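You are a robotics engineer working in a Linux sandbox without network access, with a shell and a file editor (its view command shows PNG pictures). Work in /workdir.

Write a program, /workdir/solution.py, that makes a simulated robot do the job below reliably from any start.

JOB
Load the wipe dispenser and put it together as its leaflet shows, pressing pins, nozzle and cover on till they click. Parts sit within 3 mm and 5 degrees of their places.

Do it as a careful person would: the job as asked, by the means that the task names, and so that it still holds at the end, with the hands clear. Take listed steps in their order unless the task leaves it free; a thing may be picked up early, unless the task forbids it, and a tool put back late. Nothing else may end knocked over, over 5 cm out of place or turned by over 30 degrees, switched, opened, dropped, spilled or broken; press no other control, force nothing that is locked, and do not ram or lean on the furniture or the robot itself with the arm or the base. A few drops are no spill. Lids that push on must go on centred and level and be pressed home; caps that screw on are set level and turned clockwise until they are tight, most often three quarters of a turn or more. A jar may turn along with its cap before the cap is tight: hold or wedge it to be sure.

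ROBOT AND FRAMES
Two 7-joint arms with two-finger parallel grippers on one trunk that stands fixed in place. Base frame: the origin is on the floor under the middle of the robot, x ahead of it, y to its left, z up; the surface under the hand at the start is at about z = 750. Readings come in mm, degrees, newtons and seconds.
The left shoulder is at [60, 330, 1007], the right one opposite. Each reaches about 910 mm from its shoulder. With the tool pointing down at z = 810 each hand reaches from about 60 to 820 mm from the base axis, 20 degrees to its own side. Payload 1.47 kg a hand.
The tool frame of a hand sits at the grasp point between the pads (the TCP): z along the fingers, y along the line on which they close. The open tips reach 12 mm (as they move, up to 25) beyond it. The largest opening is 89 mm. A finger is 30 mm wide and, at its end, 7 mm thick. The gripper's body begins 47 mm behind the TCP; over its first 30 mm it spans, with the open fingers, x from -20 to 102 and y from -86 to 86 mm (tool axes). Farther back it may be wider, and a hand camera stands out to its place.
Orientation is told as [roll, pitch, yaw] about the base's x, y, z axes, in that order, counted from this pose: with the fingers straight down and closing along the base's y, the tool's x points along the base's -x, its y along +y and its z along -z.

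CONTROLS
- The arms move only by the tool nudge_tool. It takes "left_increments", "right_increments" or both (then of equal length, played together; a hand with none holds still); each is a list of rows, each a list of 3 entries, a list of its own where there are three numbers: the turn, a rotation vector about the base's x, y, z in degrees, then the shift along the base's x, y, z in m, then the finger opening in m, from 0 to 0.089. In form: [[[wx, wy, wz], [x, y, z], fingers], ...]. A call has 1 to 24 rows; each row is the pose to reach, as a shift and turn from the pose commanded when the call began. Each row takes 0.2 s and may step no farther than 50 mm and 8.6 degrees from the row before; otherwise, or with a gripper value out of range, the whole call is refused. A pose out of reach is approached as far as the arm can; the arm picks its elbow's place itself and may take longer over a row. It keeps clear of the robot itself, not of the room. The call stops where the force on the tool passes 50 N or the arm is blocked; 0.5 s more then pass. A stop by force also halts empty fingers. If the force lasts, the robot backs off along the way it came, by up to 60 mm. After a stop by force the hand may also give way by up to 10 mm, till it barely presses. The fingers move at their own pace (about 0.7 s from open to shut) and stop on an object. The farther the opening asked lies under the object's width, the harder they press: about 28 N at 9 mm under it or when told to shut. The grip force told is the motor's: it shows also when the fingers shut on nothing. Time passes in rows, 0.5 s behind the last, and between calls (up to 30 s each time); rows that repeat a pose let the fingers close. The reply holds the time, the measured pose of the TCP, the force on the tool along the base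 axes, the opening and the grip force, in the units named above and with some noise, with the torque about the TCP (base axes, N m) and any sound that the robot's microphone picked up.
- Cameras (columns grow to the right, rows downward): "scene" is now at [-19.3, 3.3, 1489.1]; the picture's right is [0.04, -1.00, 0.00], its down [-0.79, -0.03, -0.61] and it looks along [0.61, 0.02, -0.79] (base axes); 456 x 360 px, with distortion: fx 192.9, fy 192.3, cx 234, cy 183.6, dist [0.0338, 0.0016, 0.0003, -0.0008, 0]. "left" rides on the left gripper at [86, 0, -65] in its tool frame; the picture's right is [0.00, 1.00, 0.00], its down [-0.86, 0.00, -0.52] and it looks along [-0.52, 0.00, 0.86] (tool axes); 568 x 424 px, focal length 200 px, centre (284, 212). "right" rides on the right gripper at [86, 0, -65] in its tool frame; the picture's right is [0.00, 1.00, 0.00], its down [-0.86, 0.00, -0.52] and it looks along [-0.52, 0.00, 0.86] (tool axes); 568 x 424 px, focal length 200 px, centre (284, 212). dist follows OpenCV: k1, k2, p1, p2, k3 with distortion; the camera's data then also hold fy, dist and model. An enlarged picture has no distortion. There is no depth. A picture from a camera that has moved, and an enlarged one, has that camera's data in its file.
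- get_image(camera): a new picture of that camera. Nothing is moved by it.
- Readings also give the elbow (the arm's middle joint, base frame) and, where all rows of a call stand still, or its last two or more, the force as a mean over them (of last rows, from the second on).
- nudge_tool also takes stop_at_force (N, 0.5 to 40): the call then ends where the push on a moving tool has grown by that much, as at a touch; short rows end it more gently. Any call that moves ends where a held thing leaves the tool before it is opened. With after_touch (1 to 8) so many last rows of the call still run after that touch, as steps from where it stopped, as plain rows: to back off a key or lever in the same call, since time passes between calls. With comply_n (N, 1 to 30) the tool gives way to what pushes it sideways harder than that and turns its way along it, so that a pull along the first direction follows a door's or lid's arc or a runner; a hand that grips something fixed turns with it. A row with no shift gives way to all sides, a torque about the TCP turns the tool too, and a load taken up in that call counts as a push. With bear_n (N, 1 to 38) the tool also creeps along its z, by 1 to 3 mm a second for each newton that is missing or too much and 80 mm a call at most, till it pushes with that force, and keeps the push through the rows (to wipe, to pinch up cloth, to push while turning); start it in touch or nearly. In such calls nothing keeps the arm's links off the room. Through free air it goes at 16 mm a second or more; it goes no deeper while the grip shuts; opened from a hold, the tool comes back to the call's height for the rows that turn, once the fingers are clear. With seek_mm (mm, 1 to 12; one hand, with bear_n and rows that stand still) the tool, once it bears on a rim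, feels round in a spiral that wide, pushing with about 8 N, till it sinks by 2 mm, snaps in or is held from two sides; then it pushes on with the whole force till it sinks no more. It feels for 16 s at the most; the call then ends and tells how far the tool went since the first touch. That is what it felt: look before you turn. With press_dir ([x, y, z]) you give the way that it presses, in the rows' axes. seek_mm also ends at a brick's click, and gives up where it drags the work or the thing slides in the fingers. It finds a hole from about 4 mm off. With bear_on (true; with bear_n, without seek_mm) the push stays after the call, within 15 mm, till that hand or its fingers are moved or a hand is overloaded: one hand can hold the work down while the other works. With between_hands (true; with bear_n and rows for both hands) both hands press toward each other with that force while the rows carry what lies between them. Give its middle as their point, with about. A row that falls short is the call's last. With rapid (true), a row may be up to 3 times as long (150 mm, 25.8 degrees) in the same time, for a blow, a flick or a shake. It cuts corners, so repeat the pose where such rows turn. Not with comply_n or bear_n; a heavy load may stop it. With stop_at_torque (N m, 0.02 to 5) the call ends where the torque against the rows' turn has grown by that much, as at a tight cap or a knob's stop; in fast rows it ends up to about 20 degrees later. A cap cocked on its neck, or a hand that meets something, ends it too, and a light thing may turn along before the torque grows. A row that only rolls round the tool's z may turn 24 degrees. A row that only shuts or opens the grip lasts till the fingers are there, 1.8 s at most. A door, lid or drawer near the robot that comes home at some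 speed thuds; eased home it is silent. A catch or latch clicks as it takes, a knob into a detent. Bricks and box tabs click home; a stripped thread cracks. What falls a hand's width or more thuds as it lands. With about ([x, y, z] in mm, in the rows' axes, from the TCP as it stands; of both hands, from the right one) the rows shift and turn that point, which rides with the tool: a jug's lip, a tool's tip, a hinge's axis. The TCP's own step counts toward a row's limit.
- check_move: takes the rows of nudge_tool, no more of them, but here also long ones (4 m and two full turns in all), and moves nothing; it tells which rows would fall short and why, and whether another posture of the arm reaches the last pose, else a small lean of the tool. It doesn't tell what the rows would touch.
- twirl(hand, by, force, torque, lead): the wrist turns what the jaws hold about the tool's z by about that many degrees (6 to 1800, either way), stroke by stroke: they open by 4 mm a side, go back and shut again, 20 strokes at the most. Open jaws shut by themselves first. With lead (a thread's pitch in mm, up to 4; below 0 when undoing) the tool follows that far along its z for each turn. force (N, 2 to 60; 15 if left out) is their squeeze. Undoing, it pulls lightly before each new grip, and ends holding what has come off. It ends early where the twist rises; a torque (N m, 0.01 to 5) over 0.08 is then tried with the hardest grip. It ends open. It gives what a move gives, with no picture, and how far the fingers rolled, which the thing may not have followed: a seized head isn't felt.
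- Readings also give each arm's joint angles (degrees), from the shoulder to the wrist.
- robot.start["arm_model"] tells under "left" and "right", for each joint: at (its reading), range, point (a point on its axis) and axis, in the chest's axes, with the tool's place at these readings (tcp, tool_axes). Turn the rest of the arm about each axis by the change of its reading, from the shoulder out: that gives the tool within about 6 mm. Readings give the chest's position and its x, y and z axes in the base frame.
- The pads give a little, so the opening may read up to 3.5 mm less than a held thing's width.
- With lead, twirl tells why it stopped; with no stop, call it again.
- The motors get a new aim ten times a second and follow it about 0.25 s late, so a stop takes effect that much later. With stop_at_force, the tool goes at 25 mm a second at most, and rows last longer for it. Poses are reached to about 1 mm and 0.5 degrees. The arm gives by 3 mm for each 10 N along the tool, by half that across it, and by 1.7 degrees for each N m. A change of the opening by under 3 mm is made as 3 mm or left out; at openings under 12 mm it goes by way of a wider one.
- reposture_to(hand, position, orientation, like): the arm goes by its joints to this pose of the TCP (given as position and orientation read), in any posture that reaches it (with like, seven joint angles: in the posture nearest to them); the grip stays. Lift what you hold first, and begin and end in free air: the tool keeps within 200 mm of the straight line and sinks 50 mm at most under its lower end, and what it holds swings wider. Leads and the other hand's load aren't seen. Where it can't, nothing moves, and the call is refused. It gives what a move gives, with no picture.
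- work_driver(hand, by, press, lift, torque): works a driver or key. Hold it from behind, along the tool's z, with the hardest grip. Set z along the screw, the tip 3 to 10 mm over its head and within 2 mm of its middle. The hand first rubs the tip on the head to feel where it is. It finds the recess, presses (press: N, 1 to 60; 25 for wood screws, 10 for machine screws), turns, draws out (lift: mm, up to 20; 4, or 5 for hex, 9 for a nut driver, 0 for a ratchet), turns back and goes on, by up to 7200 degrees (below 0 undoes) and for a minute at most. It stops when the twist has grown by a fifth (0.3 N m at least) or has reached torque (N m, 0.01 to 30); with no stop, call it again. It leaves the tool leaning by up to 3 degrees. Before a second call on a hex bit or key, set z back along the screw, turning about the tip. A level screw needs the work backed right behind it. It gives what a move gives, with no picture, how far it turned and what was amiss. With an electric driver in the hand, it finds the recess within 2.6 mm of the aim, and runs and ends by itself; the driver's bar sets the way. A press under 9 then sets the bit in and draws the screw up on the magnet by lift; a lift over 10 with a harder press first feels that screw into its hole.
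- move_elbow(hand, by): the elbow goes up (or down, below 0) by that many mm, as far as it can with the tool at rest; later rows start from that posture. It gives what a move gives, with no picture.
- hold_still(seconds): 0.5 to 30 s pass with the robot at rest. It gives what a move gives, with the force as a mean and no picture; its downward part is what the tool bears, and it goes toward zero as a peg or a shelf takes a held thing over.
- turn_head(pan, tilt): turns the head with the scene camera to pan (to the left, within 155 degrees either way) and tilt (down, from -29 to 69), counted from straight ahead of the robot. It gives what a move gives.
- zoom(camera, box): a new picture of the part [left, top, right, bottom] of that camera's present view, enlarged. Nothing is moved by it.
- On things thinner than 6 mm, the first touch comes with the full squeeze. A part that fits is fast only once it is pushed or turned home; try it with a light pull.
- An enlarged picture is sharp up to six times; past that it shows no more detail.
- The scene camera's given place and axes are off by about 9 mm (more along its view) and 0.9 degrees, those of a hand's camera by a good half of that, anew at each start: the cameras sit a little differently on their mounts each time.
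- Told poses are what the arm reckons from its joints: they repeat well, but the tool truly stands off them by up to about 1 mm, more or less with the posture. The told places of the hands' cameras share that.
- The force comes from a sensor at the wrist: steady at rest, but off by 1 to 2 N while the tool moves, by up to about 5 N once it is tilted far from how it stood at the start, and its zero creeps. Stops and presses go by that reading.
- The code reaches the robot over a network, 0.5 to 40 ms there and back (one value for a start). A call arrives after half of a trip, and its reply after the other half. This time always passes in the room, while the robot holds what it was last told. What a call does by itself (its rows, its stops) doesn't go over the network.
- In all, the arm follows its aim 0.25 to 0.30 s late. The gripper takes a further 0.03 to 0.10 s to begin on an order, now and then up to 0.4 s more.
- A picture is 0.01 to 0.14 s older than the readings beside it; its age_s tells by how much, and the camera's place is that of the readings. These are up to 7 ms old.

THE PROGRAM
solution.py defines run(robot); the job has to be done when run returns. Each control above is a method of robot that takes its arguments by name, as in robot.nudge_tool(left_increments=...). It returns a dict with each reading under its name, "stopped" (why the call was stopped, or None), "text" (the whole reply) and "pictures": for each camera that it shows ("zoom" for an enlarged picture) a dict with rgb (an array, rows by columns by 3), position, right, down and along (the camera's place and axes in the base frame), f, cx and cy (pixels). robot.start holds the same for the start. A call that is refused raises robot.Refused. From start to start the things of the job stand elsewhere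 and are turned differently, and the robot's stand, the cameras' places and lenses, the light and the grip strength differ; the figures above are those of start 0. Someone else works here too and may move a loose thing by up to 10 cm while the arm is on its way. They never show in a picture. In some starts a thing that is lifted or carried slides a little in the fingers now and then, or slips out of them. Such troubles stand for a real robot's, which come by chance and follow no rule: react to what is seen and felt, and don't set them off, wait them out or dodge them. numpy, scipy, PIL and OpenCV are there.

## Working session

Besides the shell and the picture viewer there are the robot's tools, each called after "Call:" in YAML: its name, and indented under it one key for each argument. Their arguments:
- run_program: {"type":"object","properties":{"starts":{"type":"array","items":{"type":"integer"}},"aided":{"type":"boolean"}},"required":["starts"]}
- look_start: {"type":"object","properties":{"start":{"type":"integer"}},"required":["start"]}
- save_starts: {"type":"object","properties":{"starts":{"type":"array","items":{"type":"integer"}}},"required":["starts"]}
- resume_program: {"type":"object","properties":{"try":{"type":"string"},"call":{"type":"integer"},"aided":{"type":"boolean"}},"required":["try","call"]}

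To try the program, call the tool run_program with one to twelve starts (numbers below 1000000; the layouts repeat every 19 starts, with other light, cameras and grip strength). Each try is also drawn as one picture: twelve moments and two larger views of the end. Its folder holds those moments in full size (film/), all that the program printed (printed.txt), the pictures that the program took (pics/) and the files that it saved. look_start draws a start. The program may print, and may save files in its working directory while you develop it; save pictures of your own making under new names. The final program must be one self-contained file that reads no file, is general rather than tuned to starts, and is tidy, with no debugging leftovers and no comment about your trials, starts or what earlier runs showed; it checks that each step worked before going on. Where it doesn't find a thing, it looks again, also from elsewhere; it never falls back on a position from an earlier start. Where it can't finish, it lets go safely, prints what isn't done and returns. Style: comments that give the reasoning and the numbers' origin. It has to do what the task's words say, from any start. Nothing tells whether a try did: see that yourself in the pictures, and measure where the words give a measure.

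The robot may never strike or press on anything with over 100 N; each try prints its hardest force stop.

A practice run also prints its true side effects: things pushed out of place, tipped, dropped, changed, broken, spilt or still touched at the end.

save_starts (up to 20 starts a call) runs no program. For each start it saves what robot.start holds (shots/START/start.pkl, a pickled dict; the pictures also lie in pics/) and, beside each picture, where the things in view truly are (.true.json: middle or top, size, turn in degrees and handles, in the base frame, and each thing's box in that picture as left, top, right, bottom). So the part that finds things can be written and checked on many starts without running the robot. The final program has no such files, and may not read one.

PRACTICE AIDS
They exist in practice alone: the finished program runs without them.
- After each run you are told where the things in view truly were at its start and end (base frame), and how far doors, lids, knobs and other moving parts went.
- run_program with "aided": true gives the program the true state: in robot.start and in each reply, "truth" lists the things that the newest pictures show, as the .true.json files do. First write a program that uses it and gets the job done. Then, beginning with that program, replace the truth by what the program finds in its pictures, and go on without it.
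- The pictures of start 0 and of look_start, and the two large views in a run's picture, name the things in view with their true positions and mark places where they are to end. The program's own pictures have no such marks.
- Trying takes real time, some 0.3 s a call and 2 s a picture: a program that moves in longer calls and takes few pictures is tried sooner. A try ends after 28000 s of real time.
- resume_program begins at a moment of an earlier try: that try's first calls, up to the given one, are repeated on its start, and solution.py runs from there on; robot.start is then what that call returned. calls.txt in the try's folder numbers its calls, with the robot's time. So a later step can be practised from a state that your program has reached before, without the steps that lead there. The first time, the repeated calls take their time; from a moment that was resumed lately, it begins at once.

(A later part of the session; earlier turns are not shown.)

```bash
cd /workdir && ls && wc -l src/*.py *.py && cat build.py
```

```text
build.py
cal0.py
cal1.py
cal_l0.npy
cal_r0.npy
col.py
dev_head.py
ed.py
kin0.py
lg.sh
lib.py
lib0.py
mont.py
pics
pk.py
res.sh
runs
shots
solution.py
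src
start0
t1.py
t_col.py
t_dbg.py
t_det.py
t_plan.py
tr.sh
vw.py
x_run.py
x_survey.py
x_t.py
    84 src/a_base.py
   233 src/b_shapes.py
   228 src/c_vision.py
   185 src/d_arm.py
   163 src/e_scene.py
   114 src/f_find.py
   182 src/g_plan.py
   206 src/h_eyes.py
   355 src/i_job.py
    10 build.py
    24 cal0.py
    24 cal1.py
    28 col.py
    21 dev_head.py
     6 ed.py
    37 kin0.py
  1710 lib.py
    43 lib0.py
    17 mont.py
    38 pk.py
  1751 solution.py
     7 t1.py
    27 t_col.py
    20 t_dbg.py
    24 t_det.py
    37 t_plan.py
    36 vw.py
    39 x_run.py
    29 x_survey.py
    13 x_t.py
  5691 total
import sys,glob
mode=sys.argv[1] if len(sys.argv)>1 else 'dev'
src='\n\n'.join(open(f).read().strip('\n')+'\n' for f in sorted(glob.glob('src/*.py')))
if mode=='final':
    out=''.join(l for l in src.splitlines(True) if '#DEV' not in l)
else:
    out=src+'\n\n'+open('dev_head.py').read()
    for f in sys.argv[2:]: out+='\n\n'+open(f).read()
open('solution.py' if mode!='lib' else 'lib.py','w').write(out)
print(len(out.splitlines()),'lines')
```

```bash
cd /workdir && cat src/a_base.py src/b_shapes.py
```

```text
"""Loads and assembles the wipe dispenser in the order of its leaflet:
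pad, two refills, weight plate, two windows, lid, four pins, nozzle, cover.

Every part goes through the same cycle: find it by colour, fit its model to the
edges in enlarged pictures, plan a grasp that is free at both ends, measure how
it lies in the hand, set it in by touch, and look whether it sits.
Units are mm, degrees and N; poses are 4x4 matrices in the base frame.
"""
import copy
import itertools
import re
from functools import cached_property, lru_cache

import cv2
import numpy as np
from scipy.spatial import ConvexHull
from scipy.spatial.transform import Rotation


class Retry(Exception):
    """A step went wrong in a way that a fresh look and a new try may mend."""


class Slipped(Retry):
    """The part that a hand carried is no longer in it."""


# ---------------------------------------------------------------- poses

UP = np.array([0.0, 0.0, 1.0])


def pose(at=(0, 0, 0), roll=0, pitch=0, yaw=0):
    out = np.eye(4)
    out[:3, :3] = Rotation.from_euler('xyz', [roll, pitch, yaw], degrees=True).as_matrix()
    out[:3, 3] = at
    return out


def apply(T, points):
    return np.asarray(points, float) @ T[:3, :3].T + T[:3, 3]


def inverse(T):
    return np.linalg.inv(T)


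def moved(T, shift=(0, 0, 0), turn=(0, 0, 0)):
    """T shifted along, and turned in place about, the base's axes (turn: rotation vector)."""
    out = T.copy()
    out[:3, :3] = Rotation.from_rotvec(np.radians(turn)).as_matrix() @ T[:3, :3]
    out[:3, 3] += shift
    return out


def offset(A, B):
    """The shift and turn for which moved(A, shift, turn) is B."""
    turn = Rotation.from_matrix(B[:3, :3] @ A[:3, :3].T).as_rotvec(degrees=True)
    return B[:3, 3] - A[:3, 3], turn


def raised(T, height):
    return moved(T, height * UP)


def norm(v):
    return float(np.linalg.norm(v))


def angle(u, v):
    return float(np.degrees(np.arccos(np.clip(np.dot(u, v) / norm(u) / norm(v), -1, 1))))


def heading(v):
    return float(np.degrees(np.arctan2(v[1], v[0])))


def levelled(T, height):
    return pose((*T[:2, 3], height), yaw=heading(T[:3, 0]))


DOWN = pose(pitch=180)  # the tool's axes at the told orientation [0, 0, 0]


# ---------------------------------------------------------------- shapes

def outline(length, width, radius=0.0, at=(0, 0), z=0.0):
    """Corners of a level rounded rectangle, counter-clockwise; a circle at the largest radius."""
    points = []
    for k, (sx, sy) in enumerate(((1, 1), (-1, 1), (-1, -1), (1, -1))):
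        for a in np.radians(90 * k + np.linspace(0, 90, 11 if radius else 1)):
            points.append((at[0] + sx * (length / 2 - radius) + radius * np.cos(a),
                           at[1] + sy * (width / 2 - radius) + radius * np.sin(a), z))
    points = np.array(points)
    return points[np.linalg.norm(points - np.roll(points, 1, 0), axis=1) > 1e-6]


def circle(diameter, z, at=(0, 0)):
    return outline(diameter, diameter, diameter / 2, at, z)


def along_edge(a, b, spacing):
    """Evenly spread samples of the edge a-b: points, directions and the length of each."""
    length = norm(b - a)
    n = int(np.ceil(length / spacing))
    return (a + np.outer((np.arange(n) + 0.5) / n, b - a),
            np.tile((b - a) / length, (n, 1)), np.full(n, length / n))


class Block:
    """An upright prism with rounded corners; foot and top are chamfers as (inward, upward)."""

    def __init__(self, length, width, low, high, radius=0.0, at=(0, 0), foot=(0, 0), top=(0, 0)):
        self.centre = np.array([at[0], at[1], (low + high) / 2])
        self.half = np.array([length, width, high - low]) / 2
        self.radius = radius
        self.levels = {(foot[0], low), (0, low + foot[1]), (0, high - top[1]), (top[0], high)}

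    @cached_property
    def hull(self):
        return ConvexHull(np.vstack([
            outline(*(2 * self.half[:2] - 2 * inset), max(self.radius - inset, 0), self.centre, z)
            for inset, z in sorted(self.levels)]))

    @cached_property
    def planes(self):
        return np.unique(self.hull.equations.round(6), axis=0)

    def edges(self, spacing):
        """Samples of all edges, each with the normals of the two faces that meet there."""
        hull = self.hull
        for i, (corners, others) in enumerate(zip(hull.simplices, hull.neighbors)):
            for k, j in enumerate(others):
                n0, n1 = hull.equations[i, :3], hull.equations[j, :3]
                if i < j and n0 @ n1 < 0.9999:
                    p, t, w = along_edge(*hull.points[np.delete(corners, k)], spacing)
                    yield p, t, w, np.tile(n0, (len(p), 1)), np.tile(n1, (len(p), 1))

    def distance(self, points):
        """Signed distance of points from the block, leaving the chamfers aside."""
        q = np.abs(points - self.centre) - self.half
        a, b = q[..., 0] + self.radius, q[..., 1] + self.radius
        side = (np.hypot(np.maximum(a, 0), np.maximum(b, 0))
                + np.minimum(np.maximum(a, b), 0) - self.radius)
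        return (np.hypot(np.maximum(side, 0), np.maximum(q[..., 2], 0))
                + np.minimum(np.maximum(side, q[..., 2]), 0))

    def crossing(self, eye, points, grow):
        """Where the rays from eye (0) through points (1) enter the block; inf if they miss."""
        normals, d = self.planes[:, :3], self.planes[:, 3] - grow
        rate = (points - eye) @ normals.T
        rate[np.abs(rate) < 1e-9] = 1e-9
        t = -(normals @ eye + d) / rate
        enter = np.where(rate < 0, t, 0).max(1)
        return np.where(enter < np.where(rate > 0, t, np.inf).min(1), enter, np.inf)

    def skin(self, spacing):
        """Points all over the faces of the block's box."""
        axes = [np.linspace(-h, h, int(np.ceil(2 * h / spacing)) + 1) for h in self.half]
        grid = np.stack(np.meshgrid(*axes), -1).reshape(-1, 3)
        return self.centre + grid[(np.abs(grid) > self.half - 1e-6).any(1)]


def disc(diameter, low, high, **chamfers):
    return Block(diameter, diameter, low, high, diameter / 2, **chamfers)


class Shape:
    """A rigid thing made of blocks, with its origin under its middle and x along its length.

    tint: its colour as (log R/G, log B/G).  rims: outlines on upward faces that show as
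    edges, such as holes."""

    def __init__(self, name, blocks, tint=None, rims=(), round_=False, outlined=True):
        self.name, self.blocks, self.tint, self.rims = name, blocks, tint, rims
        self.round, self.outlined = round_, outlined
        low = np.min([b.centre - b.half for b in blocks], 0)
        high = np.max([b.centre + b.half for b in blocks], 0)
        self.middle, self.size = (low + high) / 2, high - low
        self.span = norm(self.size) / 2
        self.strain = np.eye(3)

    def squashed(self, direction, share):
        """The shape as it looks when pressed to that share of its width along a direction."""
        shape = copy.copy(self)
        shape.strain = np.eye(3) - (1 - share) * np.outer(direction, direction)
        return shape

    @cached_property
    def samples(self):
        """Points, directions, lengths and face normals of the edges, and which are rims."""
        spacing = self.span / 30
        rows = [e for b in self.blocks for e in b.edges(spacing)] if self.outlined else []
        count = sum(len(e[0]) for e in rows)
        for rim in self.rims:
            for a, b in zip(rim, np.roll(rim, -1, 0)):
                p, t, w = along_edge(a, b, spacing)
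                rows.append((p, t, w, np.tile(UP, (len(p), 1)), np.tile(-UP, (len(p), 1))))
        columns = [np.concatenate(c) for c in zip(*rows)]
        return (*columns, np.arange(len(columns[0])) >= count)

    @cached_property
    def corners(self):
        return np.vstack([b.hull.points for b in self.blocks])

    @cached_property
    def skin(self):
        return np.vstack([b.skin(self.span / 5) for b in self.blocks])

    def distance(self, T, points):
        local = apply(inverse(T), points)
        return np.min([b.distance(local) for b in self.blocks], 0)

    def crossing(self, T, eye, points, grow):
        back = inverse(T)
        eye, points = apply(back, eye), apply(back, points)
        return np.min([b.crossing(eye, points, grow) for b in self.blocks], 0)


# The kit. Sizes and tints were measured in enlarged pictures of a calibrated hand camera.
SIGNS = ((1, 1), (1, -1), (-1, 1), (-1, -1))
HOLES = [(75 * sx, 29 * sy) for sx, sy in SIGNS]
CASE_FLOOR, CASE_TOP, LID_TOP, COLLAR_TOP = 12, 72, 78, 88  # over the case's underside
GROOVE = 36.5  # from the case's middle to that of a window's groove


def wall_rim(side):
    """The top face of one half of the case: an end wall and two stubs with their grooves."""
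    outer = outline(168, 84, 10, z=CASE_TOP)
    outer = outer[outer[:, 0] > 0]
    stub = [(24, 42), (24, 38.8), (28, 38.8), (28, 34.2), (24, 34.2), (24, 31), (66, 31)]
    inner = [(x, y, CASE_TOP) for x, y in stub + [(x, -y) for x, y in stub[::-1]]]
    return np.vstack([outer[np.argsort(np.arctan2(outer[:, 1], outer[:, 0]))], inner]) * (side, 1, 1)


CASE = Shape('case', [Block(168, 84, 0, CASE_FLOOR, 10)]
             + [Block(18, 84, 0, CASE_TOP, 8.9, (75 * s, 0)) for s in (1, -1)]
             + [Block(51, 11, 0, CASE_TOP, 0, (49.5 * sx, 36.5 * sy)) for sx, sy in SIGNS],
             (-0.02, 0.47), [wall_rim(1), wall_rim(-1)] + [circle(7.6, CASE_TOP, h) for h in HOLES],
             outlined=False)
PAD = Shape('moisture pad', [Block(127, 57, 0, 10, 1.5, foot=(1, 1), top=(1, 1))], (-0.70, 0.45))
REFILL = Shape('wipe refill', [Block(123, 55, 0, 16)], (-0.06, 0.10))
PLATE = Shape('weight plate', [Block(124, 56, 0, 3, 6), Block(68, 24, 3, 14, 12)], (-0.07, 0.14),
              [outline(68, 24, 12, z=14), outline(58, 14, 7, z=14)])
WINDOW = Shape('side window', [Block(55, 4, 0, 59, 0.7, foot=(0.6, 0.6), top=(0.6, 0.6))],
               (-0.19, 0.06))
LID = Shape('lid', [Block(168, 84, 6, 12, 10), disc(48, 12, 22, top=(1, 1))]
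            + [Block(8, 61, 0, 6, 0, (61.5 * s, 0), foot=(2.5, 3)) for s in (1, -1)],
            (0.03, -0.01), [circle(8.4, 12, h) for h in HOLES])
# A pin stands on its tip: 16 mm of shank under 11 mm of head.
PIN = Shape('corner pin', [disc(7.2, 0, 16, foot=(1.2, 1.8)), disc(16, 16, 27, top=(1.3, 2))],
            (0.0, 0.65), round_=True)
NOZZLE = Shape('nozzle', [disc(31, 0, 8, foot=(1.5, 1.5)), disc(38, 8, 17, top=(1, 1))],
               (-0.81, 0.04), [circle(6, 17)], round_=True)
COVER = Shape('nozzle cover', [disc(48, 0, 14, top=(2, 2)), disc(18, 14, 26, top=(2, 2))],
              (0.01, 0.49), round_=True)

# Fixtures of the parts board, in its frame: origin in the middle of its top, x as the case's.
BOARD_THICKNESS = 12
BOARD = Shape('board', [Block(800, 320, -BOARD_THICKNESS, 0)], (0.2, -0.28))
CASE_ON_BOARD = pose((0, 45, 0))
RACK = Shape('pin rack', [Block(160, 26, 0, 17)], (0.25, -0.3),
             [circle(8, 17, (x, 0)) for x in (-67.5, -22.5, 22.5, 67.5)], outlined=False)
RACK_ON_BOARD = pose((225, -5, 0))
WINDOWS_ON_BOARD = [pose((x, 0, 0), yaw=90) for x in (-326, -366)]
STANDS = Shape('stands', [Block(72, 40, 0, 12, 0, (-346, 0)), Block(100, 46, 0, 8, 0, (-215, 105))])
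# The leaflet leans back by 20 degrees from a line 10 mm behind the board.
LEAFLET = Shape('leaflet', [Block(420, 100, 0, 285, 0, (0, 50))])
LEAFLET_ON_BOARD = pose((-40, 168, -BOARD_THICKNESS), roll=-20)
# Kept out of: the packs and bottles behind the board, and the walls to either side.
CLUTTER = Shape('clutter', [Block(1600, 300, -20, 70, 0, (0, 345)), Block(1600, 300, -20, 260, 0, (0, 450)),
                            Block(200, 2000, -800, 1200, 0, (720, 0)),
                            Block(200, 2000, -800, 1200, 0, (-760, 0))])
TABLE_TOP = 750
TABLE = Shape('table', [Block(3000, 3000, -100, 0)])
SHOULDER = Shape('shoulder', [disc(170, -400, 120)])


def tip_reach(opening):
    """How far the fingertips lie beyond the TCP: they swing on 55 mm links (felt on the board)."""
    return np.sqrt(55 ** 2 - (opening / 2 - 9) ** 2) - 29.7


@lru_cache(maxsize=None)
def fingers(opening):
    """The moving parts of the gripper in the tool frame, as the other hand's camera shows them."""
    tip, y = tip_reach(opening), opening / 2
    blocks = []
    for s in (1, -1):
        for length, inner, outer, low, high in ((30, 0, 7, -40, 0), (16, 7, 14, -45, -8),
                                                (29, 3, 19, -58, -40), (14, 14, 32, -70, -50),
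                                                (14, 30, 52 - max(y - 30, 0) * 0.7, -86, -62)):
            blocks.append(Block(length, outer - inner, tip + low, tip + high, 0,
                                (0, s * (y + (inner + outer) / 2))))
    return Shape('fingers', blocks)


# Palm, its upper part, the box on its back, camera, camera stalk, flange and wrist.
PALM = Shape('palm', [Block(48, 104, -85, -47, 0, (4, 0)), Block(68, 104, -155, -85, 0, (1, 0)),
                      Block(26, 30, -122, -78, 0, (-44, 0)), Block(35, 26, -102, -65, 0, (90, 0)),
                      Block(45, 12, -130, -88, 0, (55, 0)), Block(80, 80, -290, -155)])


@lru_cache(maxsize=None)
def finger_points(opening):
    blocks = fingers(opening).blocks
    points = np.vstack([b.skin(5 if i % 5 < 2 else 10) for i, b in enumerate(blocks)])
    # The pads' corners are rounded by 3 mm.
    corner = (np.abs(points[:, 0]) > 14.9) & (points[:, 2] > tip_reach(opening) - 0.1)
    points[corner] -= 0.9 * np.column_stack(
        [np.sign(points[corner, 0]), np.zeros(corner.sum()), np.ones(corner.sum())])
    return points


PALM_POINTS = np.vstack([b.skin(20 if b.centre[2] < -110 else 10) for b in PALM.blocks])
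```

```bash
cd /workdir && cat src/c_vision.py
```

```text
# ---------------------------------------------------------------- pictures and model fits

PICTURE = np.array([568, 424])
MOUNT = pose((86, 0, -65), roll=-31.15, yaw=90)  # a hand camera (right, down, along) as told
SHADE = 0.35  # weight of brightness beside tint: shadows change the former, hardly the latter
GRAIN = 1.5  # grey levels by which neighbouring pixels differ even after smoothing


def colours(rgb):
    """Per pixel (log R/G, log B/G, weighted log brightness); +4 calms the grain in the dark."""
    x = rgb.astype(np.float32) + 4
    return np.dstack([np.log(x[..., 0] / x[..., 1]), np.log(x[..., 2] / x[..., 1]),
                      SHADE * np.log(x.mean(2))])


def pick_pixels(image, uv):
    """Interpolated values at picture coordinates, which count from the picture's corner."""
    uv = (uv - 0.5).astype(np.float32)
    return cv2.remap(image, uv[..., 0], uv[..., 1], cv2.INTER_LINEAR,
                     borderMode=cv2.BORDER_REPLICATE)


class Shot:
    """One picture of a hand camera; `screens` are the (shape, pose) pairs that may hide things.

    The camera's place is reckoned from the told tool pose, so that what is measured in
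    the picture shares the small errors of the poses to which the arm is then sent."""

    def __init__(self, picture, arm, screens=()):
        self.rgb = cv2.GaussianBlur(picture['rgb'].astype(np.float32), (0, 0), 0.7)
        self.f, self.centre = picture['f'], np.array([picture['cx'], picture['cy']])
        self.arm, self.tool, self.screens = arm, arm.tool, list(screens)

    @property
    def camera(self):
        return self.tool @ self.arm.mount

    @cached_property
    def colours(self):
        return colours(self.rgb)

    def project(self, points):
        local = apply(inverse(self.camera), points)
        depth = np.maximum(local[..., 2], 1.0)
        return self.centre + self.f * local[..., :2] / depth[..., None], depth

    def inside(self, uv, border=4):
        return ((uv > border) & (uv < np.array(self.rgb.shape[1::-1]) - border)).all(-1)

    def hidden(self, points, others=(), grow=1.0):
        out = np.zeros(len(points), bool)
        for shape, T in [*self.screens, *others]:
            out |= shape.crossing(T, self.camera[:3, 3], points, grow) < 1
        return out


class Edges:
    """The edges that a shape at a pose should show in a shot: its outline and its rims."""

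    def __init__(self, shot, shape, T, others=()):
        self.shot, self.shape = shot, shape
        p, t, length, n0, n1, rim = shape.samples
        eye = shot.camera[:3, 3]
        sight = apply(inverse(T), eye) - p
        f0, f1 = (n0 * sight).sum(1), (n1 * sight).sum(1)
        keep = np.flatnonzero(np.where(rim, f0 > 0.2 * np.linalg.norm(sight, axis=1), f0 * f1 < 0))
        keep = keep[shot.inside(shot.project(apply(T, p[keep]))[0])]
        world = apply(T, p[keep])
        own = shape.crossing(T, eye, world, -0.1)
        keep = keep[np.where(rim[keep], own > 1, np.isinf(own)) & ~shot.hidden(world, others)]
        self.local, self.rim, self.length = p[keep] @ shape.strain, rim[keep], length[keep]
        self.world = apply(T, self.local)
        self.uv, depth = shot.project(self.world)
        self.scale = shot.f / depth  # pixels per mm
        way = shot.project(apply(T, self.local + 0.5 * t[keep]))[0] - self.uv
        self.length = self.length * np.linalg.norm(way, axis=1) / (0.5 * self.scale)
        normal = way[:, ::-1] * (1, -1) / (np.linalg.norm(way, axis=1, keepdims=True) + 1e-9)
        outward = np.abs(f1[keep, None]) * n0[keep] + np.abs(f0[keep, None]) * n1[keep]
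        outward /= np.linalg.norm(outward, axis=1, keepdims=True) + 1e-9
        out = shot.project(apply(T, self.local + 0.5 * outward))[0] - self.uv
        self.normal = normal * np.where((normal * out).sum(1) < 0, -1, 1)[:, None]

    def strength(self, inner, outer):
        """How much a step from colour inner to outer looks like one of these edges.

        An outline has the part's tint on its inner side; a rim is any step in brightness."""
        rim = self.rim.reshape((-1,) + (1,) * (inner.ndim - 2))
        off_in, off_out = (np.linalg.norm(c[..., :2] - self.shape.tint, axis=-1) for c in (inner, outer))
        slack = 0.12 + 0.4 * norm(self.shape.tint)
        gate = np.clip(2 - off_in / slack, 0.1, 1) * np.clip(1 + (off_out - off_in) / 0.08, 0.1, 1)
        step = np.linalg.norm(outer - inner, axis=-1)
        return np.where(rim, step, step * gate)

    def search(self, reach):
        """For each sample the way (pixels along its normal) to the edge, and that edge's strength."""
        wide = np.maximum(reach * self.scale, 2.0)
        steps = np.arange(-int(wide.max()) - 4, int(wide.max()) + 5, dtype=float)
        uv = self.uv[:, None] + steps[:, None] * self.normal[:, None]
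        aside = 1.2 * self.normal[:, None, ::-1] * (1, -1)
        rgb = sum(pick_pixels(self.shot.rgb, uv + k * aside) for k in (-1, 0, 1)) / 3
        c = colours(rgb)
        grain = GRAIN / (4 + (rgb[:, :-4] + rgb[:, 4:]).mean(2) / 2)
        strength = np.maximum(self.strength(c[:, :-4], c[:, 4:]) - grain, 0) + 1e-4
        place = steps[2:-2]
        best = np.argmax(np.sqrt(strength) * np.exp(-0.5 * (place / wide[:, None]) ** 2)
                         * (np.abs(place) <= wide[:, None]), 1)
        # Logarithms draw a blurred edge toward its dark side, so its exact place is
        # taken from the plain colour step, by a parabola through the steepest slope.
        rows = np.arange(len(best))
        way = rgb[rows, best + 4] - rgb[rows, best]
        slope = np.einsum('ijk,ik->ij', rgb[:, 3:-1] - rgb[:, 1:-3], way)
        near = np.clip(best[:, None] + np.arange(-1, 2), 1, len(place) - 2)
        peak = near[rows, np.argmax(slope[rows[:, None], near], 1)]
        a, b, d = (slope[rows, peak + k] for k in (-1, 0, 1))
        fine = np.clip(0.5 * (a - d) / np.minimum(a - 2 * b + d, -1e-6), -1, 1)
        return place[peak] + fine, strength[rows, best]

    def sensitivity(self, origin):
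        """Pixels along the normals per mm of shift and per degree of turn about origin."""
        R = self.shot.camera[:3, :3]
        ray = (self.uv - self.shot.centre) / self.shot.f
        push = (np.column_stack([self.normal, -(self.normal * ray).sum(1)]) @ R.T) * self.scale[:, None]
        return np.hstack([push, np.radians(np.cross(self.world - origin, push))])

    def best_shift(self, reach):
        """The shift across the view, up to reach, that lays the most samples on edges."""
        scale = float(np.median(self.scale))
        stride = max(scale * reach / 14, 1.0)
        soft = cv2.GaussianBlur(self.shot.colours, (0, 0), 0.7 * stride)
        line = np.arange(-reach * scale, reach * scale + 1, stride)
        grid = np.stack(np.meshgrid(line, line), -1).reshape(-1, 2)
        uv, step = self.uv[:, None] + grid, (1 + stride) * self.normal[:, None]
        strength = self.strength(pick_pixels(soft, uv - step), pick_pixels(soft, uv + step))
        best = grid[np.argmax(self.length @ np.sqrt(np.minimum(strength, 0.4)))]
        return self.shot.camera[:3, :2] @ best / scale


EDGE_MIN = 0.025  # colour steps under this are the pattern of the wood
FREE = (30, 30, 30, 30, 30, 30)  # how far a pose may be off: mm along, degrees about x, y, z


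def weigh(edges, gap, strength, reach):
    """Weights that mute faint edges and those much farther off than the search expects.

    Neighbouring samples err alike, so a quarter span of edge counts as one measurement."""
    tolerance = np.maximum(0.35 * reach * edges.scale, 0.7)
    return (4 * edges.length / edges.shape.span * np.clip(strength / EDGE_MIN - 0.7, 0, 1)
            / (1 + (gap / tolerance) ** 2) ** 2 / tolerance ** 2)


def fit(shape, T, shots, slack=FREE, others=(), reach=3.0, shift=0.0, axes=np.eye(3)):
    """Moves the pose T till the shape's edges lie on those in the shots.

    slack tells, along and about `axes`, how far T may be off; reach is the first search
    width at the edges, after a coarse shift of up to `shift`. Returns the pose and the
    share of the visible edges that then lie on a real one."""
    first = T
    frame = np.kron(np.eye(2), axes)
    prior = frame @ np.diag(1 / np.square(np.array(slack, float))) @ frame.T
    if shift:
        edges = Edges(shots[0], shape, T, others)
        if len(edges.uv) < 8:
            return T, 0.0
        way = edges.best_shift(shift)
        sight = apply(T, shape.middle) - shots[0].camera[:3, 3]
        if slack[2] < 3 and axes[2, 2] > 0.99:  # a thing of known height slides along the view
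            way -= sight * way[2] / sight[2]
        first = T = moved(T, way)
    for width in np.geomspace(reach, 0.6, 8):
        origin = apply(T, shape.middle)
        gone = np.r_[origin - apply(first, shape.middle), offset(first, T)[1]]
        H, g = prior.copy(), -prior @ gone
        if shape.round:  # its spin can't be seen
            H[3:, 3:] += 10 * np.outer(T[:3, 2], T[:3, 2])
        for shot in shots:
            edges = Edges(shot, shape, T, others)
            if len(edges.uv) >= 8:
                gap, strength = edges.search(width)
                J, w = edges.sensitivity(origin), weigh(edges, gap, strength, width)
                H += J.T @ (w[:, None] * J)
                g += J.T @ (w * gap)
        step = np.linalg.solve(H, g)
        T = moved(T, turn=step[3:])
        T[:3, 3] += origin + step[:3] - apply(T, shape.middle)
    return T, min(support(shape, T, shot, others) for shot in shots)


def support(shape, T, shot, others=()):
    """The share of the shape's visible edges that the shot shows within 0.5 mm (or 1 pixel)."""
    edges = Edges(shot, shape, T, others)
    if edges.length.sum() < 1.2 * shape.span:  # too little of it is in sight to tell
        return 0.0
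    gap, strength = edges.search(0.9)
    good = (np.abs(gap) < np.maximum(0.5 * edges.scale, 1.0)) & (strength > EDGE_MIN)
    return float(edges.length[good].sum() / edges.length.sum())


def calibrate(arm, views):
    """Finds how the camera sits on its mount from (shot, pose of the case fitted in it) pairs.

    With the right mount all views agree on one upright pose of the case. Returns that pose
    and the remaining scatter in mm."""
    marks = []
    for shot, T in views:
        edges = Edges(shot, CASE, T)
        gap, strength = edges.search(0.6)
        marks.append((shot, edges, edges.uv + gap[:, None] * edges.normal,
                      np.sqrt(weigh(edges, gap, strength, 0.6))))
    start = arm.mount
    mean = np.mean([T[:3, 3] for _, T in views], 0)
    yaw = heading(views[0][1][:3, 0])

    def misses(x):
        arm.mount = start @ moved(np.eye(4), x[:3], x[3:6])
        case = pose(mean + x[6:9], yaw=yaw + x[9])
        return np.concatenate([w * ((shot.project(apply(case, e.local))[0] - uv) * e.normal).sum(1)
                               for shot, e, uv, w in marks] + [x[:3] / 10, x[3:6]])

    x = np.zeros(10)
    for _ in range(4):
        r = misses(x)
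        J = np.transpose([(misses(x + 1e-3 * d) - r) / 1e-3 for d in np.eye(10)])
        x -= np.linalg.lstsq(J, r, rcond=None)[0]
    r = misses(x)
    scatter = np.sqrt(r @ r / sum((w * e.scale) @ (w * e.scale) for _, e, _, w in marks))
    return pose(mean + x[6:9], yaw=yaw + x[9]), float(scatter)
```

```bash
cd /workdir && cat src/d_arm.py src/e_scene.py src/f_find.py
```

```text
# ---------------------------------------------------------------- arms

class Chain:
    """An arm's joints, for planning. Plans keep the third joint at 0, and so the elbow up."""

    EASY = np.array([20.0, 10, 0, 100, 0, 70, 0])
    # Inside these the arm keeps off the head, is not stretched, and has its wrist bent.
    # Near the last joint's end (175) the robot would swing its elbow far out instead.
    LOW = np.array([-100, -100, -100, 35, -100, 15, -158])
    HIGH = np.array([57, 100, 100, 177, 100, 160, 158])

    def __init__(self, start, side):
        model = start['arm_model'][side]
        chest, self.tool = np.eye(4), np.eye(4)
        chest[:3] = np.transpose([*start['chest axes'], start['chest position']])
        self.tool[:3] = np.transpose([*model['tool_axes'], model['tcp']])
        self.tool = chest @ self.tool
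        self.at, self.points = np.array(model['at']), apply(chest, model['point'])
        self.axes = np.array(model['axis']) @ chest[:3, :3].T
        self.axes /= np.linalg.norm(self.axes, axis=1, keepdims=True)
        self.skew = np.array([np.cross(np.eye(3), axis) for axis in self.axes])
        self.shoulder = self.points[0]

    def place(self, joints):
        """The tool's pose, and a point on each joint's axis with its direction."""
        a = np.radians(joints - self.at)[:, None, None]
        steps = np.tile(np.eye(4), (7, 1, 1))
        steps[:, :3, :3] += np.sin(a) * self.skew + (1 - np.cos(a)) * self.skew @ self.skew
        steps[:, :3, 3] = self.points - np.einsum('ijk,ik->ij', steps[:, :3, :3], self.points)
        frames = np.array(list(itertools.accumulate(steps, np.matmul)))
        turned = [np.einsum('ijk,ik->ij', frames[:, :3, :3], v) for v in (self.points, self.axes)]
        return frames[-1] @ self.tool, turned[0] + frames[:, :3, 3], turned[1]

    def solve(self, T, near=None):
        """The joints that give the tool pose T, by damped Newton steps; None if there are none."""
        joints = self.EASY.copy() if near is None else np.array(near, float)
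        free = [0, 1, 3, 4, 5, 6]
        if near is None:  # face the target, and roll the tool about right
            tool, _, axes = self.place(joints)
            joints[0] += axes[0, 2] * (heading(T[:3, 3] - self.shoulder)
                                       - heading(tool[:3, 3] - self.shoulder))
            tool, _, axes = self.place(joints)
            joints[6] = offset(tool, T)[1] @ axes[6]
        for _ in range(25):
            tool, points, axes = self.place(joints)
            shift, turn = offset(tool, T)
            if norm(shift) < 0.2 and norm(turn) < 0.1:
                return (joints + 180) % 360 - 180 if near is None else joints
            J = np.vstack([np.cross(axes, tool[:3, 3] - points).T / 300, axes.T])[:, free]
            error = np.r_[np.degrees(shift / 300), turn]
            step = np.linalg.solve(J.T @ J + 1e-4 * np.eye(6), J.T @ error)
            joints[free] += step * min(1, 25 / np.abs(step).max())
            if joints[3] < 15:  # the elbow is straight, and still the arm is too short
                break
        return None

    def ease(self, joints):
        """Degrees that the joints stay inside their comfortable range; below 0 outside it."""
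        return -1.0 if joints is None else np.minimum(joints - self.LOW, self.HIGH - joints).min()

    def links(self, joints):
        """Points along the forearm and the wrist."""
        points = self.place(joints)[1]
        return np.vstack([np.linspace(points[3], points[4], 7), np.linspace(points[4], points[6], 3)])


def line(A, B, step=40.0):
    """Poses from A (left out) to B, within a row's limits of 50 mm and 8.6 degrees."""
    shift, turn = offset(A, B)
    n = int(np.ceil(max(norm(shift) / step, norm(turn) / 8, 0.01)))
    return [moved(A, shift * k / n, turn * k / n) for k in range(1, n + 1)]


class Arm:
    """Moves, readings and pictures of one arm. `aim` follows the pose that is commanded."""

    def __init__(self, robot, side):
        self.robot, self.side = robot, side
        self.chain = Chain(robot.start, side)
        self.focal = robot.start['pictures'][side]['f']
        self.mount = MOUNT
        self.held, self.grasp = None, None  # the part between the fingers, and how it was taken
        self.taken = None  # the part's pose in the tool frame when the fingers had shut
        self.clicks = 0
        outward = np.sign(self.chain.shoulder[1])
        self.rest = pose((350, outward * 350, 1040), yaw=outward * 60) @ DOWN  # out of the other's way
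        self.note(robot.start)
        self.aim, self.order = self.tool, min(self.opening, 89)

    def note(self, reply):
        def reading(name):
            return reply.get(f'{self.side}_{name}')

        self.tool = pose(reading('position'), *reading('orientation')) @ DOWN
        self.force = np.array(reading('mean force') or reading('wrist_force'))
        self.opening, self.squeeze = reading('grip_width'), reading('gripper_force')
        self.joints = np.array(reading('joint angles'))
        self.stopped = reply['stopped']
        self.text = reply['text']  #DEV
        self.clicks += bool(re.search('heard:.*(snap|click)', reply['text']))

    def watch(self):
        """Fingers that have lost their part close to the opening that was asked."""
        if self.held and (self.opening < self.order + 1 or 'left the tool' in (self.stopped or '')):
            raise Slipped(f'the {self.held.shape.name} slipped out of the fingers')

    def play(self, poses, **options):
        """Moves through the poses. Returns False if the robot stopped on the way."""
        for first in range(0, len(poses), 22):  # 22 rows of 8 degrees stay under half a turn
            batch = poses[first:first + 22]
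            rows = [[turn.tolist(), (shift / 1000).tolist(), self.order / 1000]
                    for shift, turn in (offset(self.aim, T) for T in batch)]
            self.note(self.robot.nudge_tool(**{f'{self.side}_increments': rows}, **options))
            self.aim = self.tool if self.stopped else batch[-1]
            trace(self, len(rows), options)  #DEV
            self.watch()
            if self.stopped:
                return False
        return True

    def follow(self, poses):
        """Moves through free air and comes to rest at the last pose."""
        if not self.play(poses + [poses[-1]] * 2):
            raise Retry(f'the {self.side} arm was stopped: {self.stopped}')
        # After a stop the commanded pose is known only to half a millimetre. Each move ends
        # with a scatter of that size, so a third of what is missing is put down to the aim.
        shift, turn = offset(self.aim, self.tool)
        if norm(shift) > 4 or norm(turn) > 2.5:
            self.aim = self.tool
            log(self.text)  #DEV
            raise Retry(f'the {self.side} arm fell short by {norm(shift):.0f} mm')
        self.aim = moved(self.aim, shift / 3, turn / 3)

    def glide(self, target, step=40.0):
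        self.follow(line(self.aim, target, step))

    def align(self, target, within):
        """Glides to target, and comes in anew while the tool ends more than `within` mm aside.

        The joints ignore very small steps, hence the detour."""
        self.glide(target)
        for _ in range(4):
            if norm(offset(self.tool, target)[0][:2]) <= within:
                break
            self.follow([moved(target, (1.5, 1.5, 1.5), (0.8, 0.8, 0.8))] * 2 + [target])

    def feel(self, shift, step, force=3.0):
        """Moves by shift in rows of `step` mm till something pushes back. True at a touch.

        The robot stops 0.25 s late and the arm is as stiff as 3 N/mm, so rows of 2 mm
        (10 mm/s) add some 7 N to the force."""
        return not self.play(line(self.aim, moved(self.aim, shift), step), stop_at_force=force)

    def grip(self, opening):
        self.order = float(np.clip(opening, 0, 89))
        self.play([self.aim] * 4)

    def swing(self, target, joints):
        """Goes to target by the joints. Unlike long runs of rows, over which the elbow wanders
        outward, this ends in the very posture that the planning assumes."""
        told = Rotation.from_matrix((target @ DOWN)[:3, :3]).as_euler('xyz', degrees=True)
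        try:
            self.note(self.robot.reposture_to(hand=self.side, position=target[:3, 3].tolist(),
                                              orientation=told.tolist(), like=joints.tolist()))
        except self.robot.Refused as refusal:
            raise Retry(f'the {self.side} arm finds no way: {refusal}') from refusal
        self.aim = self.tool if self.stopped else target
        trace(self, 0, 'reposture')  #DEV
        self.watch()
        if self.stopped:
            raise Retry(f'the {self.side} arm was stopped: {self.stopped}')

    def look(self, points=None, screens=()):
        """A picture, enlarged to just hold the points; six times is as sharp as it gets."""
        corner, size = np.zeros(2), PICTURE.astype(float)
        if points is not None:
            local = apply(inverse(self.tool @ self.mount), points)
            uv = PICTURE / 2 + self.focal * local[:, :2] / np.maximum(local[:, 2:], 1)
            low, high = np.clip([uv.min(0), uv.max(0)], 0, PICTURE)
            size = PICTURE * np.clip(max((high - low) / PICTURE), 1 / 6, 1)
            corner = np.clip((low + high - size) / 2, 0, PICTURE - size)
        reply = self.robot.zoom(camera=self.side, box=[*corner.tolist(), *(corner + size).tolist()])
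        shot = Shot(reply['pictures']['zoom'], self, [(fingers(round(self.opening)), self.tool), *screens])
        keep(shot, reply)  #DEV
        return shot
# ---------------------------------------------------------------- the scene and free ways

class Part:
    """A part of the kit. Its pose is told in the frame of its holder: the case once it is
    set in, an arm while it is carried, and the base frame (no holder) while it lies loose."""

    def __init__(self, shape, T):
        self.shape, self.local, self.holder = shape, T, None

    @property
    def pose(self):
        if self.holder is None:
            return self.local
        return (self.holder.tool if isinstance(self.holder, Arm) else self.holder.pose) @ self.local

    def put(self, T, holder=None):
        self.holder, self.local = holder, np.eye(4)
        self.local = inverse(self.pose) @ T
        self.local[:3, :3] = Rotation.from_matrix(self.local[:3, :3]).as_matrix()  # no drift in scale

    @property
    def middle(self):
        return apply(self.pose, self.shape.middle)


def gap(points, solids, most):
    """The least distance from the points to the solids, up to `most`."""
    low, high = points.min(0) - most, points.max(0) + most
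    for shape, T in solids:
        middle = apply(T, shape.middle)
        if norm(np.clip(middle, low, high) - middle) < shape.span:
            most = min(most, shape.distance(T, points).min())
    return most


AMPLE = 15.0  # a gap that needs no more care


class Scene:
    """What is known of the room, and the poses and ways that are free in it."""

    def __init__(self, arms):
        self.arms, self.board, self.parts = arms, None, []
        self.case, self.lid = None, None  # the lid once it is on
        self.active = None  # the arm that is out; the other one waits

    def loose(self, shape=None):
        return [p for p in self.parts if p.holder is None and p is not self.case
                and p.shape is (shape or p.shape)]

    def inset(self, at):
        """How far a point lies inside the board's edges."""
        return (BOARD.size[:2] / 2 - np.abs(apply(inverse(self.board), at)[:2])).min()

    def ground(self):
        if self.board is None:
            return [(TABLE, pose((0, 0, TABLE_TOP)))]
        return [(BOARD, self.board), (TABLE, raised(self.board, -BOARD_THICKNESS))]

    def things(self, but=()):
        """The parts that are not in a hand, and the fixtures on the board."""
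        solids = [(p.shape, p.pose) for p in self.parts
                  if p not in but and not isinstance(p.holder, Arm)]
        if self.board is not None:
            solids += [(RACK, self.board @ RACK_ON_BOARD), (STANDS, self.board)]
        return solids

    def assembly(self):
        return [(p.shape, p.pose) for p in self.parts if self.case in (p, p.holder)]

    def screens(self, but=()):
        """What may hide a part. The board counts as lower, to leave the parts on it their foot."""
        return self.things(but) + [(BOARD, raised(self.board, -1.5))]

    def walls(self, arm):
        """What stands around the board, and the other arm, which is parked before this one moves."""
        other = next(a for a in self.arms if a is not arm)
        T = other.rest if other is self.active else other.tool
        solids = [(SHOULDER, pose(other.chain.shoulder)), (fingers(89), T), (PALM, T)]
        if self.board is not None:
            solids += [(LEAFLET, self.board @ LEAFLET_ON_BOARD), (CLUTTER, self.board)]
        return solids

    def room(self, arm, T, joints, opening, but=(), load=None, skim=False):
        """The free room around a hand at T, less what each of its parts should keep anyway.

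        The fingers are modelled closely, and with `skim` they may come as near to the level
        ground as they like; palm and links (60 mm in radius) are known less well."""
        things, ground = self.things(but) + self.walls(arm), self.ground()
        tips = apply(T, finger_points(round(opening)))
        own = [(SHOULDER, pose(arm.chain.shoulder))]
        gaps = [gap(tips, things + own, AMPLE), gap(tips, ground, AMPLE) * (100 if skim else 1),
                gap(apply(T, PALM_POINTS), things + own + ground, AMPLE + 4) - 4,
                gap(arm.chain.links(joints), things + ground, AMPLE + 62) - 62]
        if load is not None:
            gaps.append(gap(apply(T @ load.local, load.shape.skin), things + ground, AMPLE))
        return min(gaps)

    def room_at(self, arm, T):
        """The room for the arm as it is, with its load, at T; below 0 if T is hard to reach."""
        joints = arm.chain.solve(T)
        if arm.chain.ease(joints) < 0:
            return -1.0
        return self.room(arm, T, joints, arm.order, load=arm.held)

    def travel(self, arm, target):
        """Moves the arm to target: straight if that is short and free; else up and in as far
        as needed, across by the joints, and down. Low ways come first, as a part may slip."""
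        chain, goal = arm.chain, arm.chain.solve(target)
        if goal is None:
            raise Retry(f'the {arm.side} arm cannot reach that far')

        def room(T, joints):
            return self.room(arm, T, joints, arm.order, load=arm.held)

        def leg(A, B, joints):
            """The room on a straight line, which need not be ampler than at its ends."""
            spare = AMPLE - min(room(A, joints), room(B, joints))
            return min(room(T, joints) for T in line(A, B, 20)) + spare

        if np.abs(goal - arm.joints).max() < 30 and leg(arm.aim, target, goal) > AMPLE - 1:
            return arm.glide(target)
        best, most = None, 3.0
        for height, pull in ((110, 0), (150, 0), (190, 0), (170, 60), (220, 60), (220, 140),
                             (290, 140), (290, 220)):
            vias = []
            for T in (arm.aim, target):
                inward = (chain.shoulder - T[:3, 3]) * (1, 1, 0)
                inward *= np.clip(norm(inward) - 330, 0, pull) / norm(inward)
                vias.append(moved(T, inward + max(TABLE_TOP + height - T[2, 3], 0) * UP))
            first, last = chain.solve(vias[0], arm.joints), chain.solve(vias[1], goal)
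            if first is None or last is None:
                continue
            steps = np.linspace(first, last, int(np.abs(last - first).max() / 5) + 6)
            least = min(leg(arm.aim, vias[0], first), leg(vias[1], target, last),
                        *(room(chain.place(q)[0], q) for q in steps))
            if least > most:
                best, most = (vias, last), least
            if least > AMPLE - 1:
                break
        if best is None:
            raise Retry(f'no free way for the {arm.side} arm')
        (up, over), last = best
        if norm(offset(arm.aim, up)[0]) > 1:
            arm.glide(up)
        arm.swing(over, last)
        arm.glide(target)


def settle(shape, T, way, under):
    """T slid along the unit vector `way` till the shape rests on the solids under it."""
    T, points = moved(T, -30 * way), np.vstack([shape.samples[0], (0, 0, 0)])
    for _ in range(12):
        T = moved(T, way * gap(apply(T, points), under, 30))
    return T


def view_pose(point, distance, yaw, tilt):
    """The tool pose from which the camera sees point 12 degrees off the tool's axis, which is
    midway between the picture's edge and the fingers. At a tilt of 12 it looks straight down."""
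    T = pose(pitch=tilt, yaw=yaw) @ DOWN
    T[:3, 3] = point - apply(T, MOUNT[:3, 3] + distance * pose(pitch=-12)[:3, 2])
    return T
# ---------------------------------------------------------------- finding parts

CELL = 2.0  # mm, of the map onto which pictures are laid


def grid(x, y):
    return np.stack(np.meshgrid(x, y, [0.0]), -1)[:, :, 0]


MAP = grid(np.arange(-500, 500, CELL), np.arange(-300, 300, CELL))
TABLE_FRONT = 30  # the table's width before the board


def level(length, width, beyond=np.nan):
    """Heights over the map: 0 in a rectangle round its middle. Where they are NaN, nothing is sought."""
    return np.where((np.abs(MAP[..., :2]) < (length / 2, width / 2)).all(-1), 0, beyond)


GROUND = level(*BOARD.size[:2], -BOARD_THICKNESS) + level(1000, BOARD.size[1] + 2 * TABLE_FRONT + 16)
# The faces by which a part is spotted from above: length, width, corner radius, height, the
# range of its log brightness over the wood's, and the least score. The steel plate mirrors:
# either it is bright, or it looks like the wood and its collar is dark.
FACES = {CASE: [(168, 84, 10, 55, -1.2, 1, 0.25)], LID: [(168, 84, 10, 12, 0, 2, 0.65)],
         REFILL: [(124, 56, 1, 16, 0.1, 2, 0.7)], PAD: [(127, 57, 1, 16, -1, 1, 0.7)],
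         PLATE: [(124, 56, 6, 3, -1, 2, 0.55), (68, 24, 12, 12, -3, -0.35, 0.5)],
         COVER: [(48, 48, 24, 12, -0.55, 1, 0.6)], NOZZLE: [(38, 38, 19, 10, -1.5, 1, 0.45)],
         PIN: [(16, 16, 8, 8, -3, -0.15, 0.3)], WINDOW: [(58, 56, 1, 4, -0.5, 1, 0.5)]}


@lru_cache(maxsize=None)
def stencil(length, width, radius, yaw):
    """A filter that gives the mean over a face less half the mean over a band round it."""
    cells = int((np.hypot(length, width) / 2 + 8) / CELL)
    side = np.arange(-cells, cells + 1) * CELL
    d = Block(length, width, -99, 99, radius).distance(apply(pose(yaw=-yaw), grid(side, side)))
    face, band = d < 0, (d > 2) & (d < 8)
    return (face / face.sum() - 0.5 * band / band.sum()).astype(np.float32)


def spots(shot, shape, frame, floor, known=()):
    """Places and headings, best first, where the shape's colour fills a face of its size.

    Searched is the floor, which is told in `frame`, except where known things show."""
    for length, width, radius, height, dark, bright, least in FACES[shape]:
        points = apply(frame, MAP + (height + np.nan_to_num(floor))[..., None] * UP)
        uv = shot.project(points)[0]
        seen = shot.inside(uv) & np.isfinite(floor)
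        if not (seen & (floor == 0)).any():
            return
        colour = pick_pixels(shot.colours, uv)
        wood = np.median(colour[seen & (floor == 0)], 0)
        light = (colour[..., 2] - wood[2]) / SHADE
        # Glare and blur draw a tint toward the wood's, so only nearness to that counts against it.
        off, off_wood = (np.linalg.norm(colour[..., :2] - c, axis=-1) for c in (shape.tint, wood[:2]))
        mask = (seen & (off < 0.2 + 0.45 * norm(shape.tint)) & (off < 1.2 * off_wood)
                & (light > dark) & (light < bright))
        for other, T in [*shot.screens, *known]:
            mask[mask] = np.isinf(other.crossing(T, shot.camera[:3, 3], points[mask], 2.0))
        yaws = range(0, 180, 6) if length > width else [0]
        scores = np.array([cv2.filter2D(mask.astype(np.float32), -1, stencil(length, width, radius, yaw),
                                        borderType=cv2.BORDER_CONSTANT) for yaw in yaws])
        best, turn = scores.max(0), np.take(yaws, scores.argmax(0))
        for _ in range(8):
            cell = np.unravel_index(best.argmax(), best.shape)
            if best[cell] < least:
                break
            yield points[cell], heading(frame[:3, 0]) + turn[cell]
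            best[np.linalg.norm(MAP - MAP[cell], axis=-1) < max(width, length / 2)] = 0


LEVEL = (30, 30, 0.5, 0.3, 0.3, 30)  # the slack of a thing that lies flat at a known height
TIPPED = (30, 30, 1.5, 15, 15, 30)
ASKEW = (30, 30, 10, 20, 20, 30)  # of one that has come to lie on other things
SLOTTED = (10, 10, 0.5, 2, 2, 3)  # of a window in its holder


def locate(scene, shape, shot, at, yaw, others):
    """The best fitting of the ways in which a part may rest where the shot shows the point `at`.

    Returns its pose and the support. The rarer ways have to fit better by their handicap."""
    sight = at - shot.camera[:3, 3]
    sight /= norm(sight)
    local = apply(inverse(scene.board), at)
    grounds = [scene.ground() + [(STANDS, scene.board)] * (shape is PAD)]
    if local[2] > 50:
        grounds = [grounds[0] + scene.assembly()]
    elif scene.inset(at) < 25 and shape.span < 45:  # it may lie low behind the board's edge
        grounds.append(scene.ground()[1:])
    if shape is PIN:  # it is spotted by its head
        ways = [(pose(pitch=90, yaw=a), LEVEL, 0) for a in range(0, 360, 30)]
        ways.append((pose(pitch=180), LEVEL, 0.05))
    else:
        flat = [pose(roll=90, yaw=yaw + a) for a in (0, 90)] if shape is WINDOW else [pose(yaw=yaw)]
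        ways = [(A, LEVEL, 0) for A in flat]
        for axis in np.flatnonzero(np.abs(local[:2]) > BOARD.size[:2] / 2 - 0.6 * shape.span):
            hinge = np.cross(UP, scene.board[:3, axis]) * np.sign(local[axis])  # the board's edge
            ways += [(moved(A, turn=tip * hinge), TIPPED, 0.05) for A in flat for tip in (8, 22, 36)]
    results = []
    for (A, slack, handicap), under in itertools.product(ways, grounds):
        T = moved(A, at - apply(A, shape.middle + 6 * (shape is PIN) * UP))
        T, share = fit(shape, settle(shape, T, sight, under), [shot], slack, others, shift=7)
        if slack is TIPPED:
            T, share = fit(shape, settle(shape, T, sight, under), [shot], slack, others)
        # It has to rest on something, and can't be inside the board or in the air before the table.
        if (gap(apply(T, [shape.middle]), scene.ground(), 5) > 1
                and apply(inverse(scene.board) @ T, shape.middle)[1] > -BOARD.size[1] / 2 - TABLE_FRONT - 3):
            results.append((T, share - handicap))
    best = max(results, key=lambda result: result[1], default=(T, 0.0))
    if best[1] < 0.8 and gap(apply(best[0], shape.skin), scene.things(), 9) < 9:
        T = best[0]
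        for reach in (8, 4):
            T, share = fit(shape, T, [shot], ASKEW, others, reach)
        best = max(best, (T, share - 0.15), key=lambda result: result[1])
    return best
```

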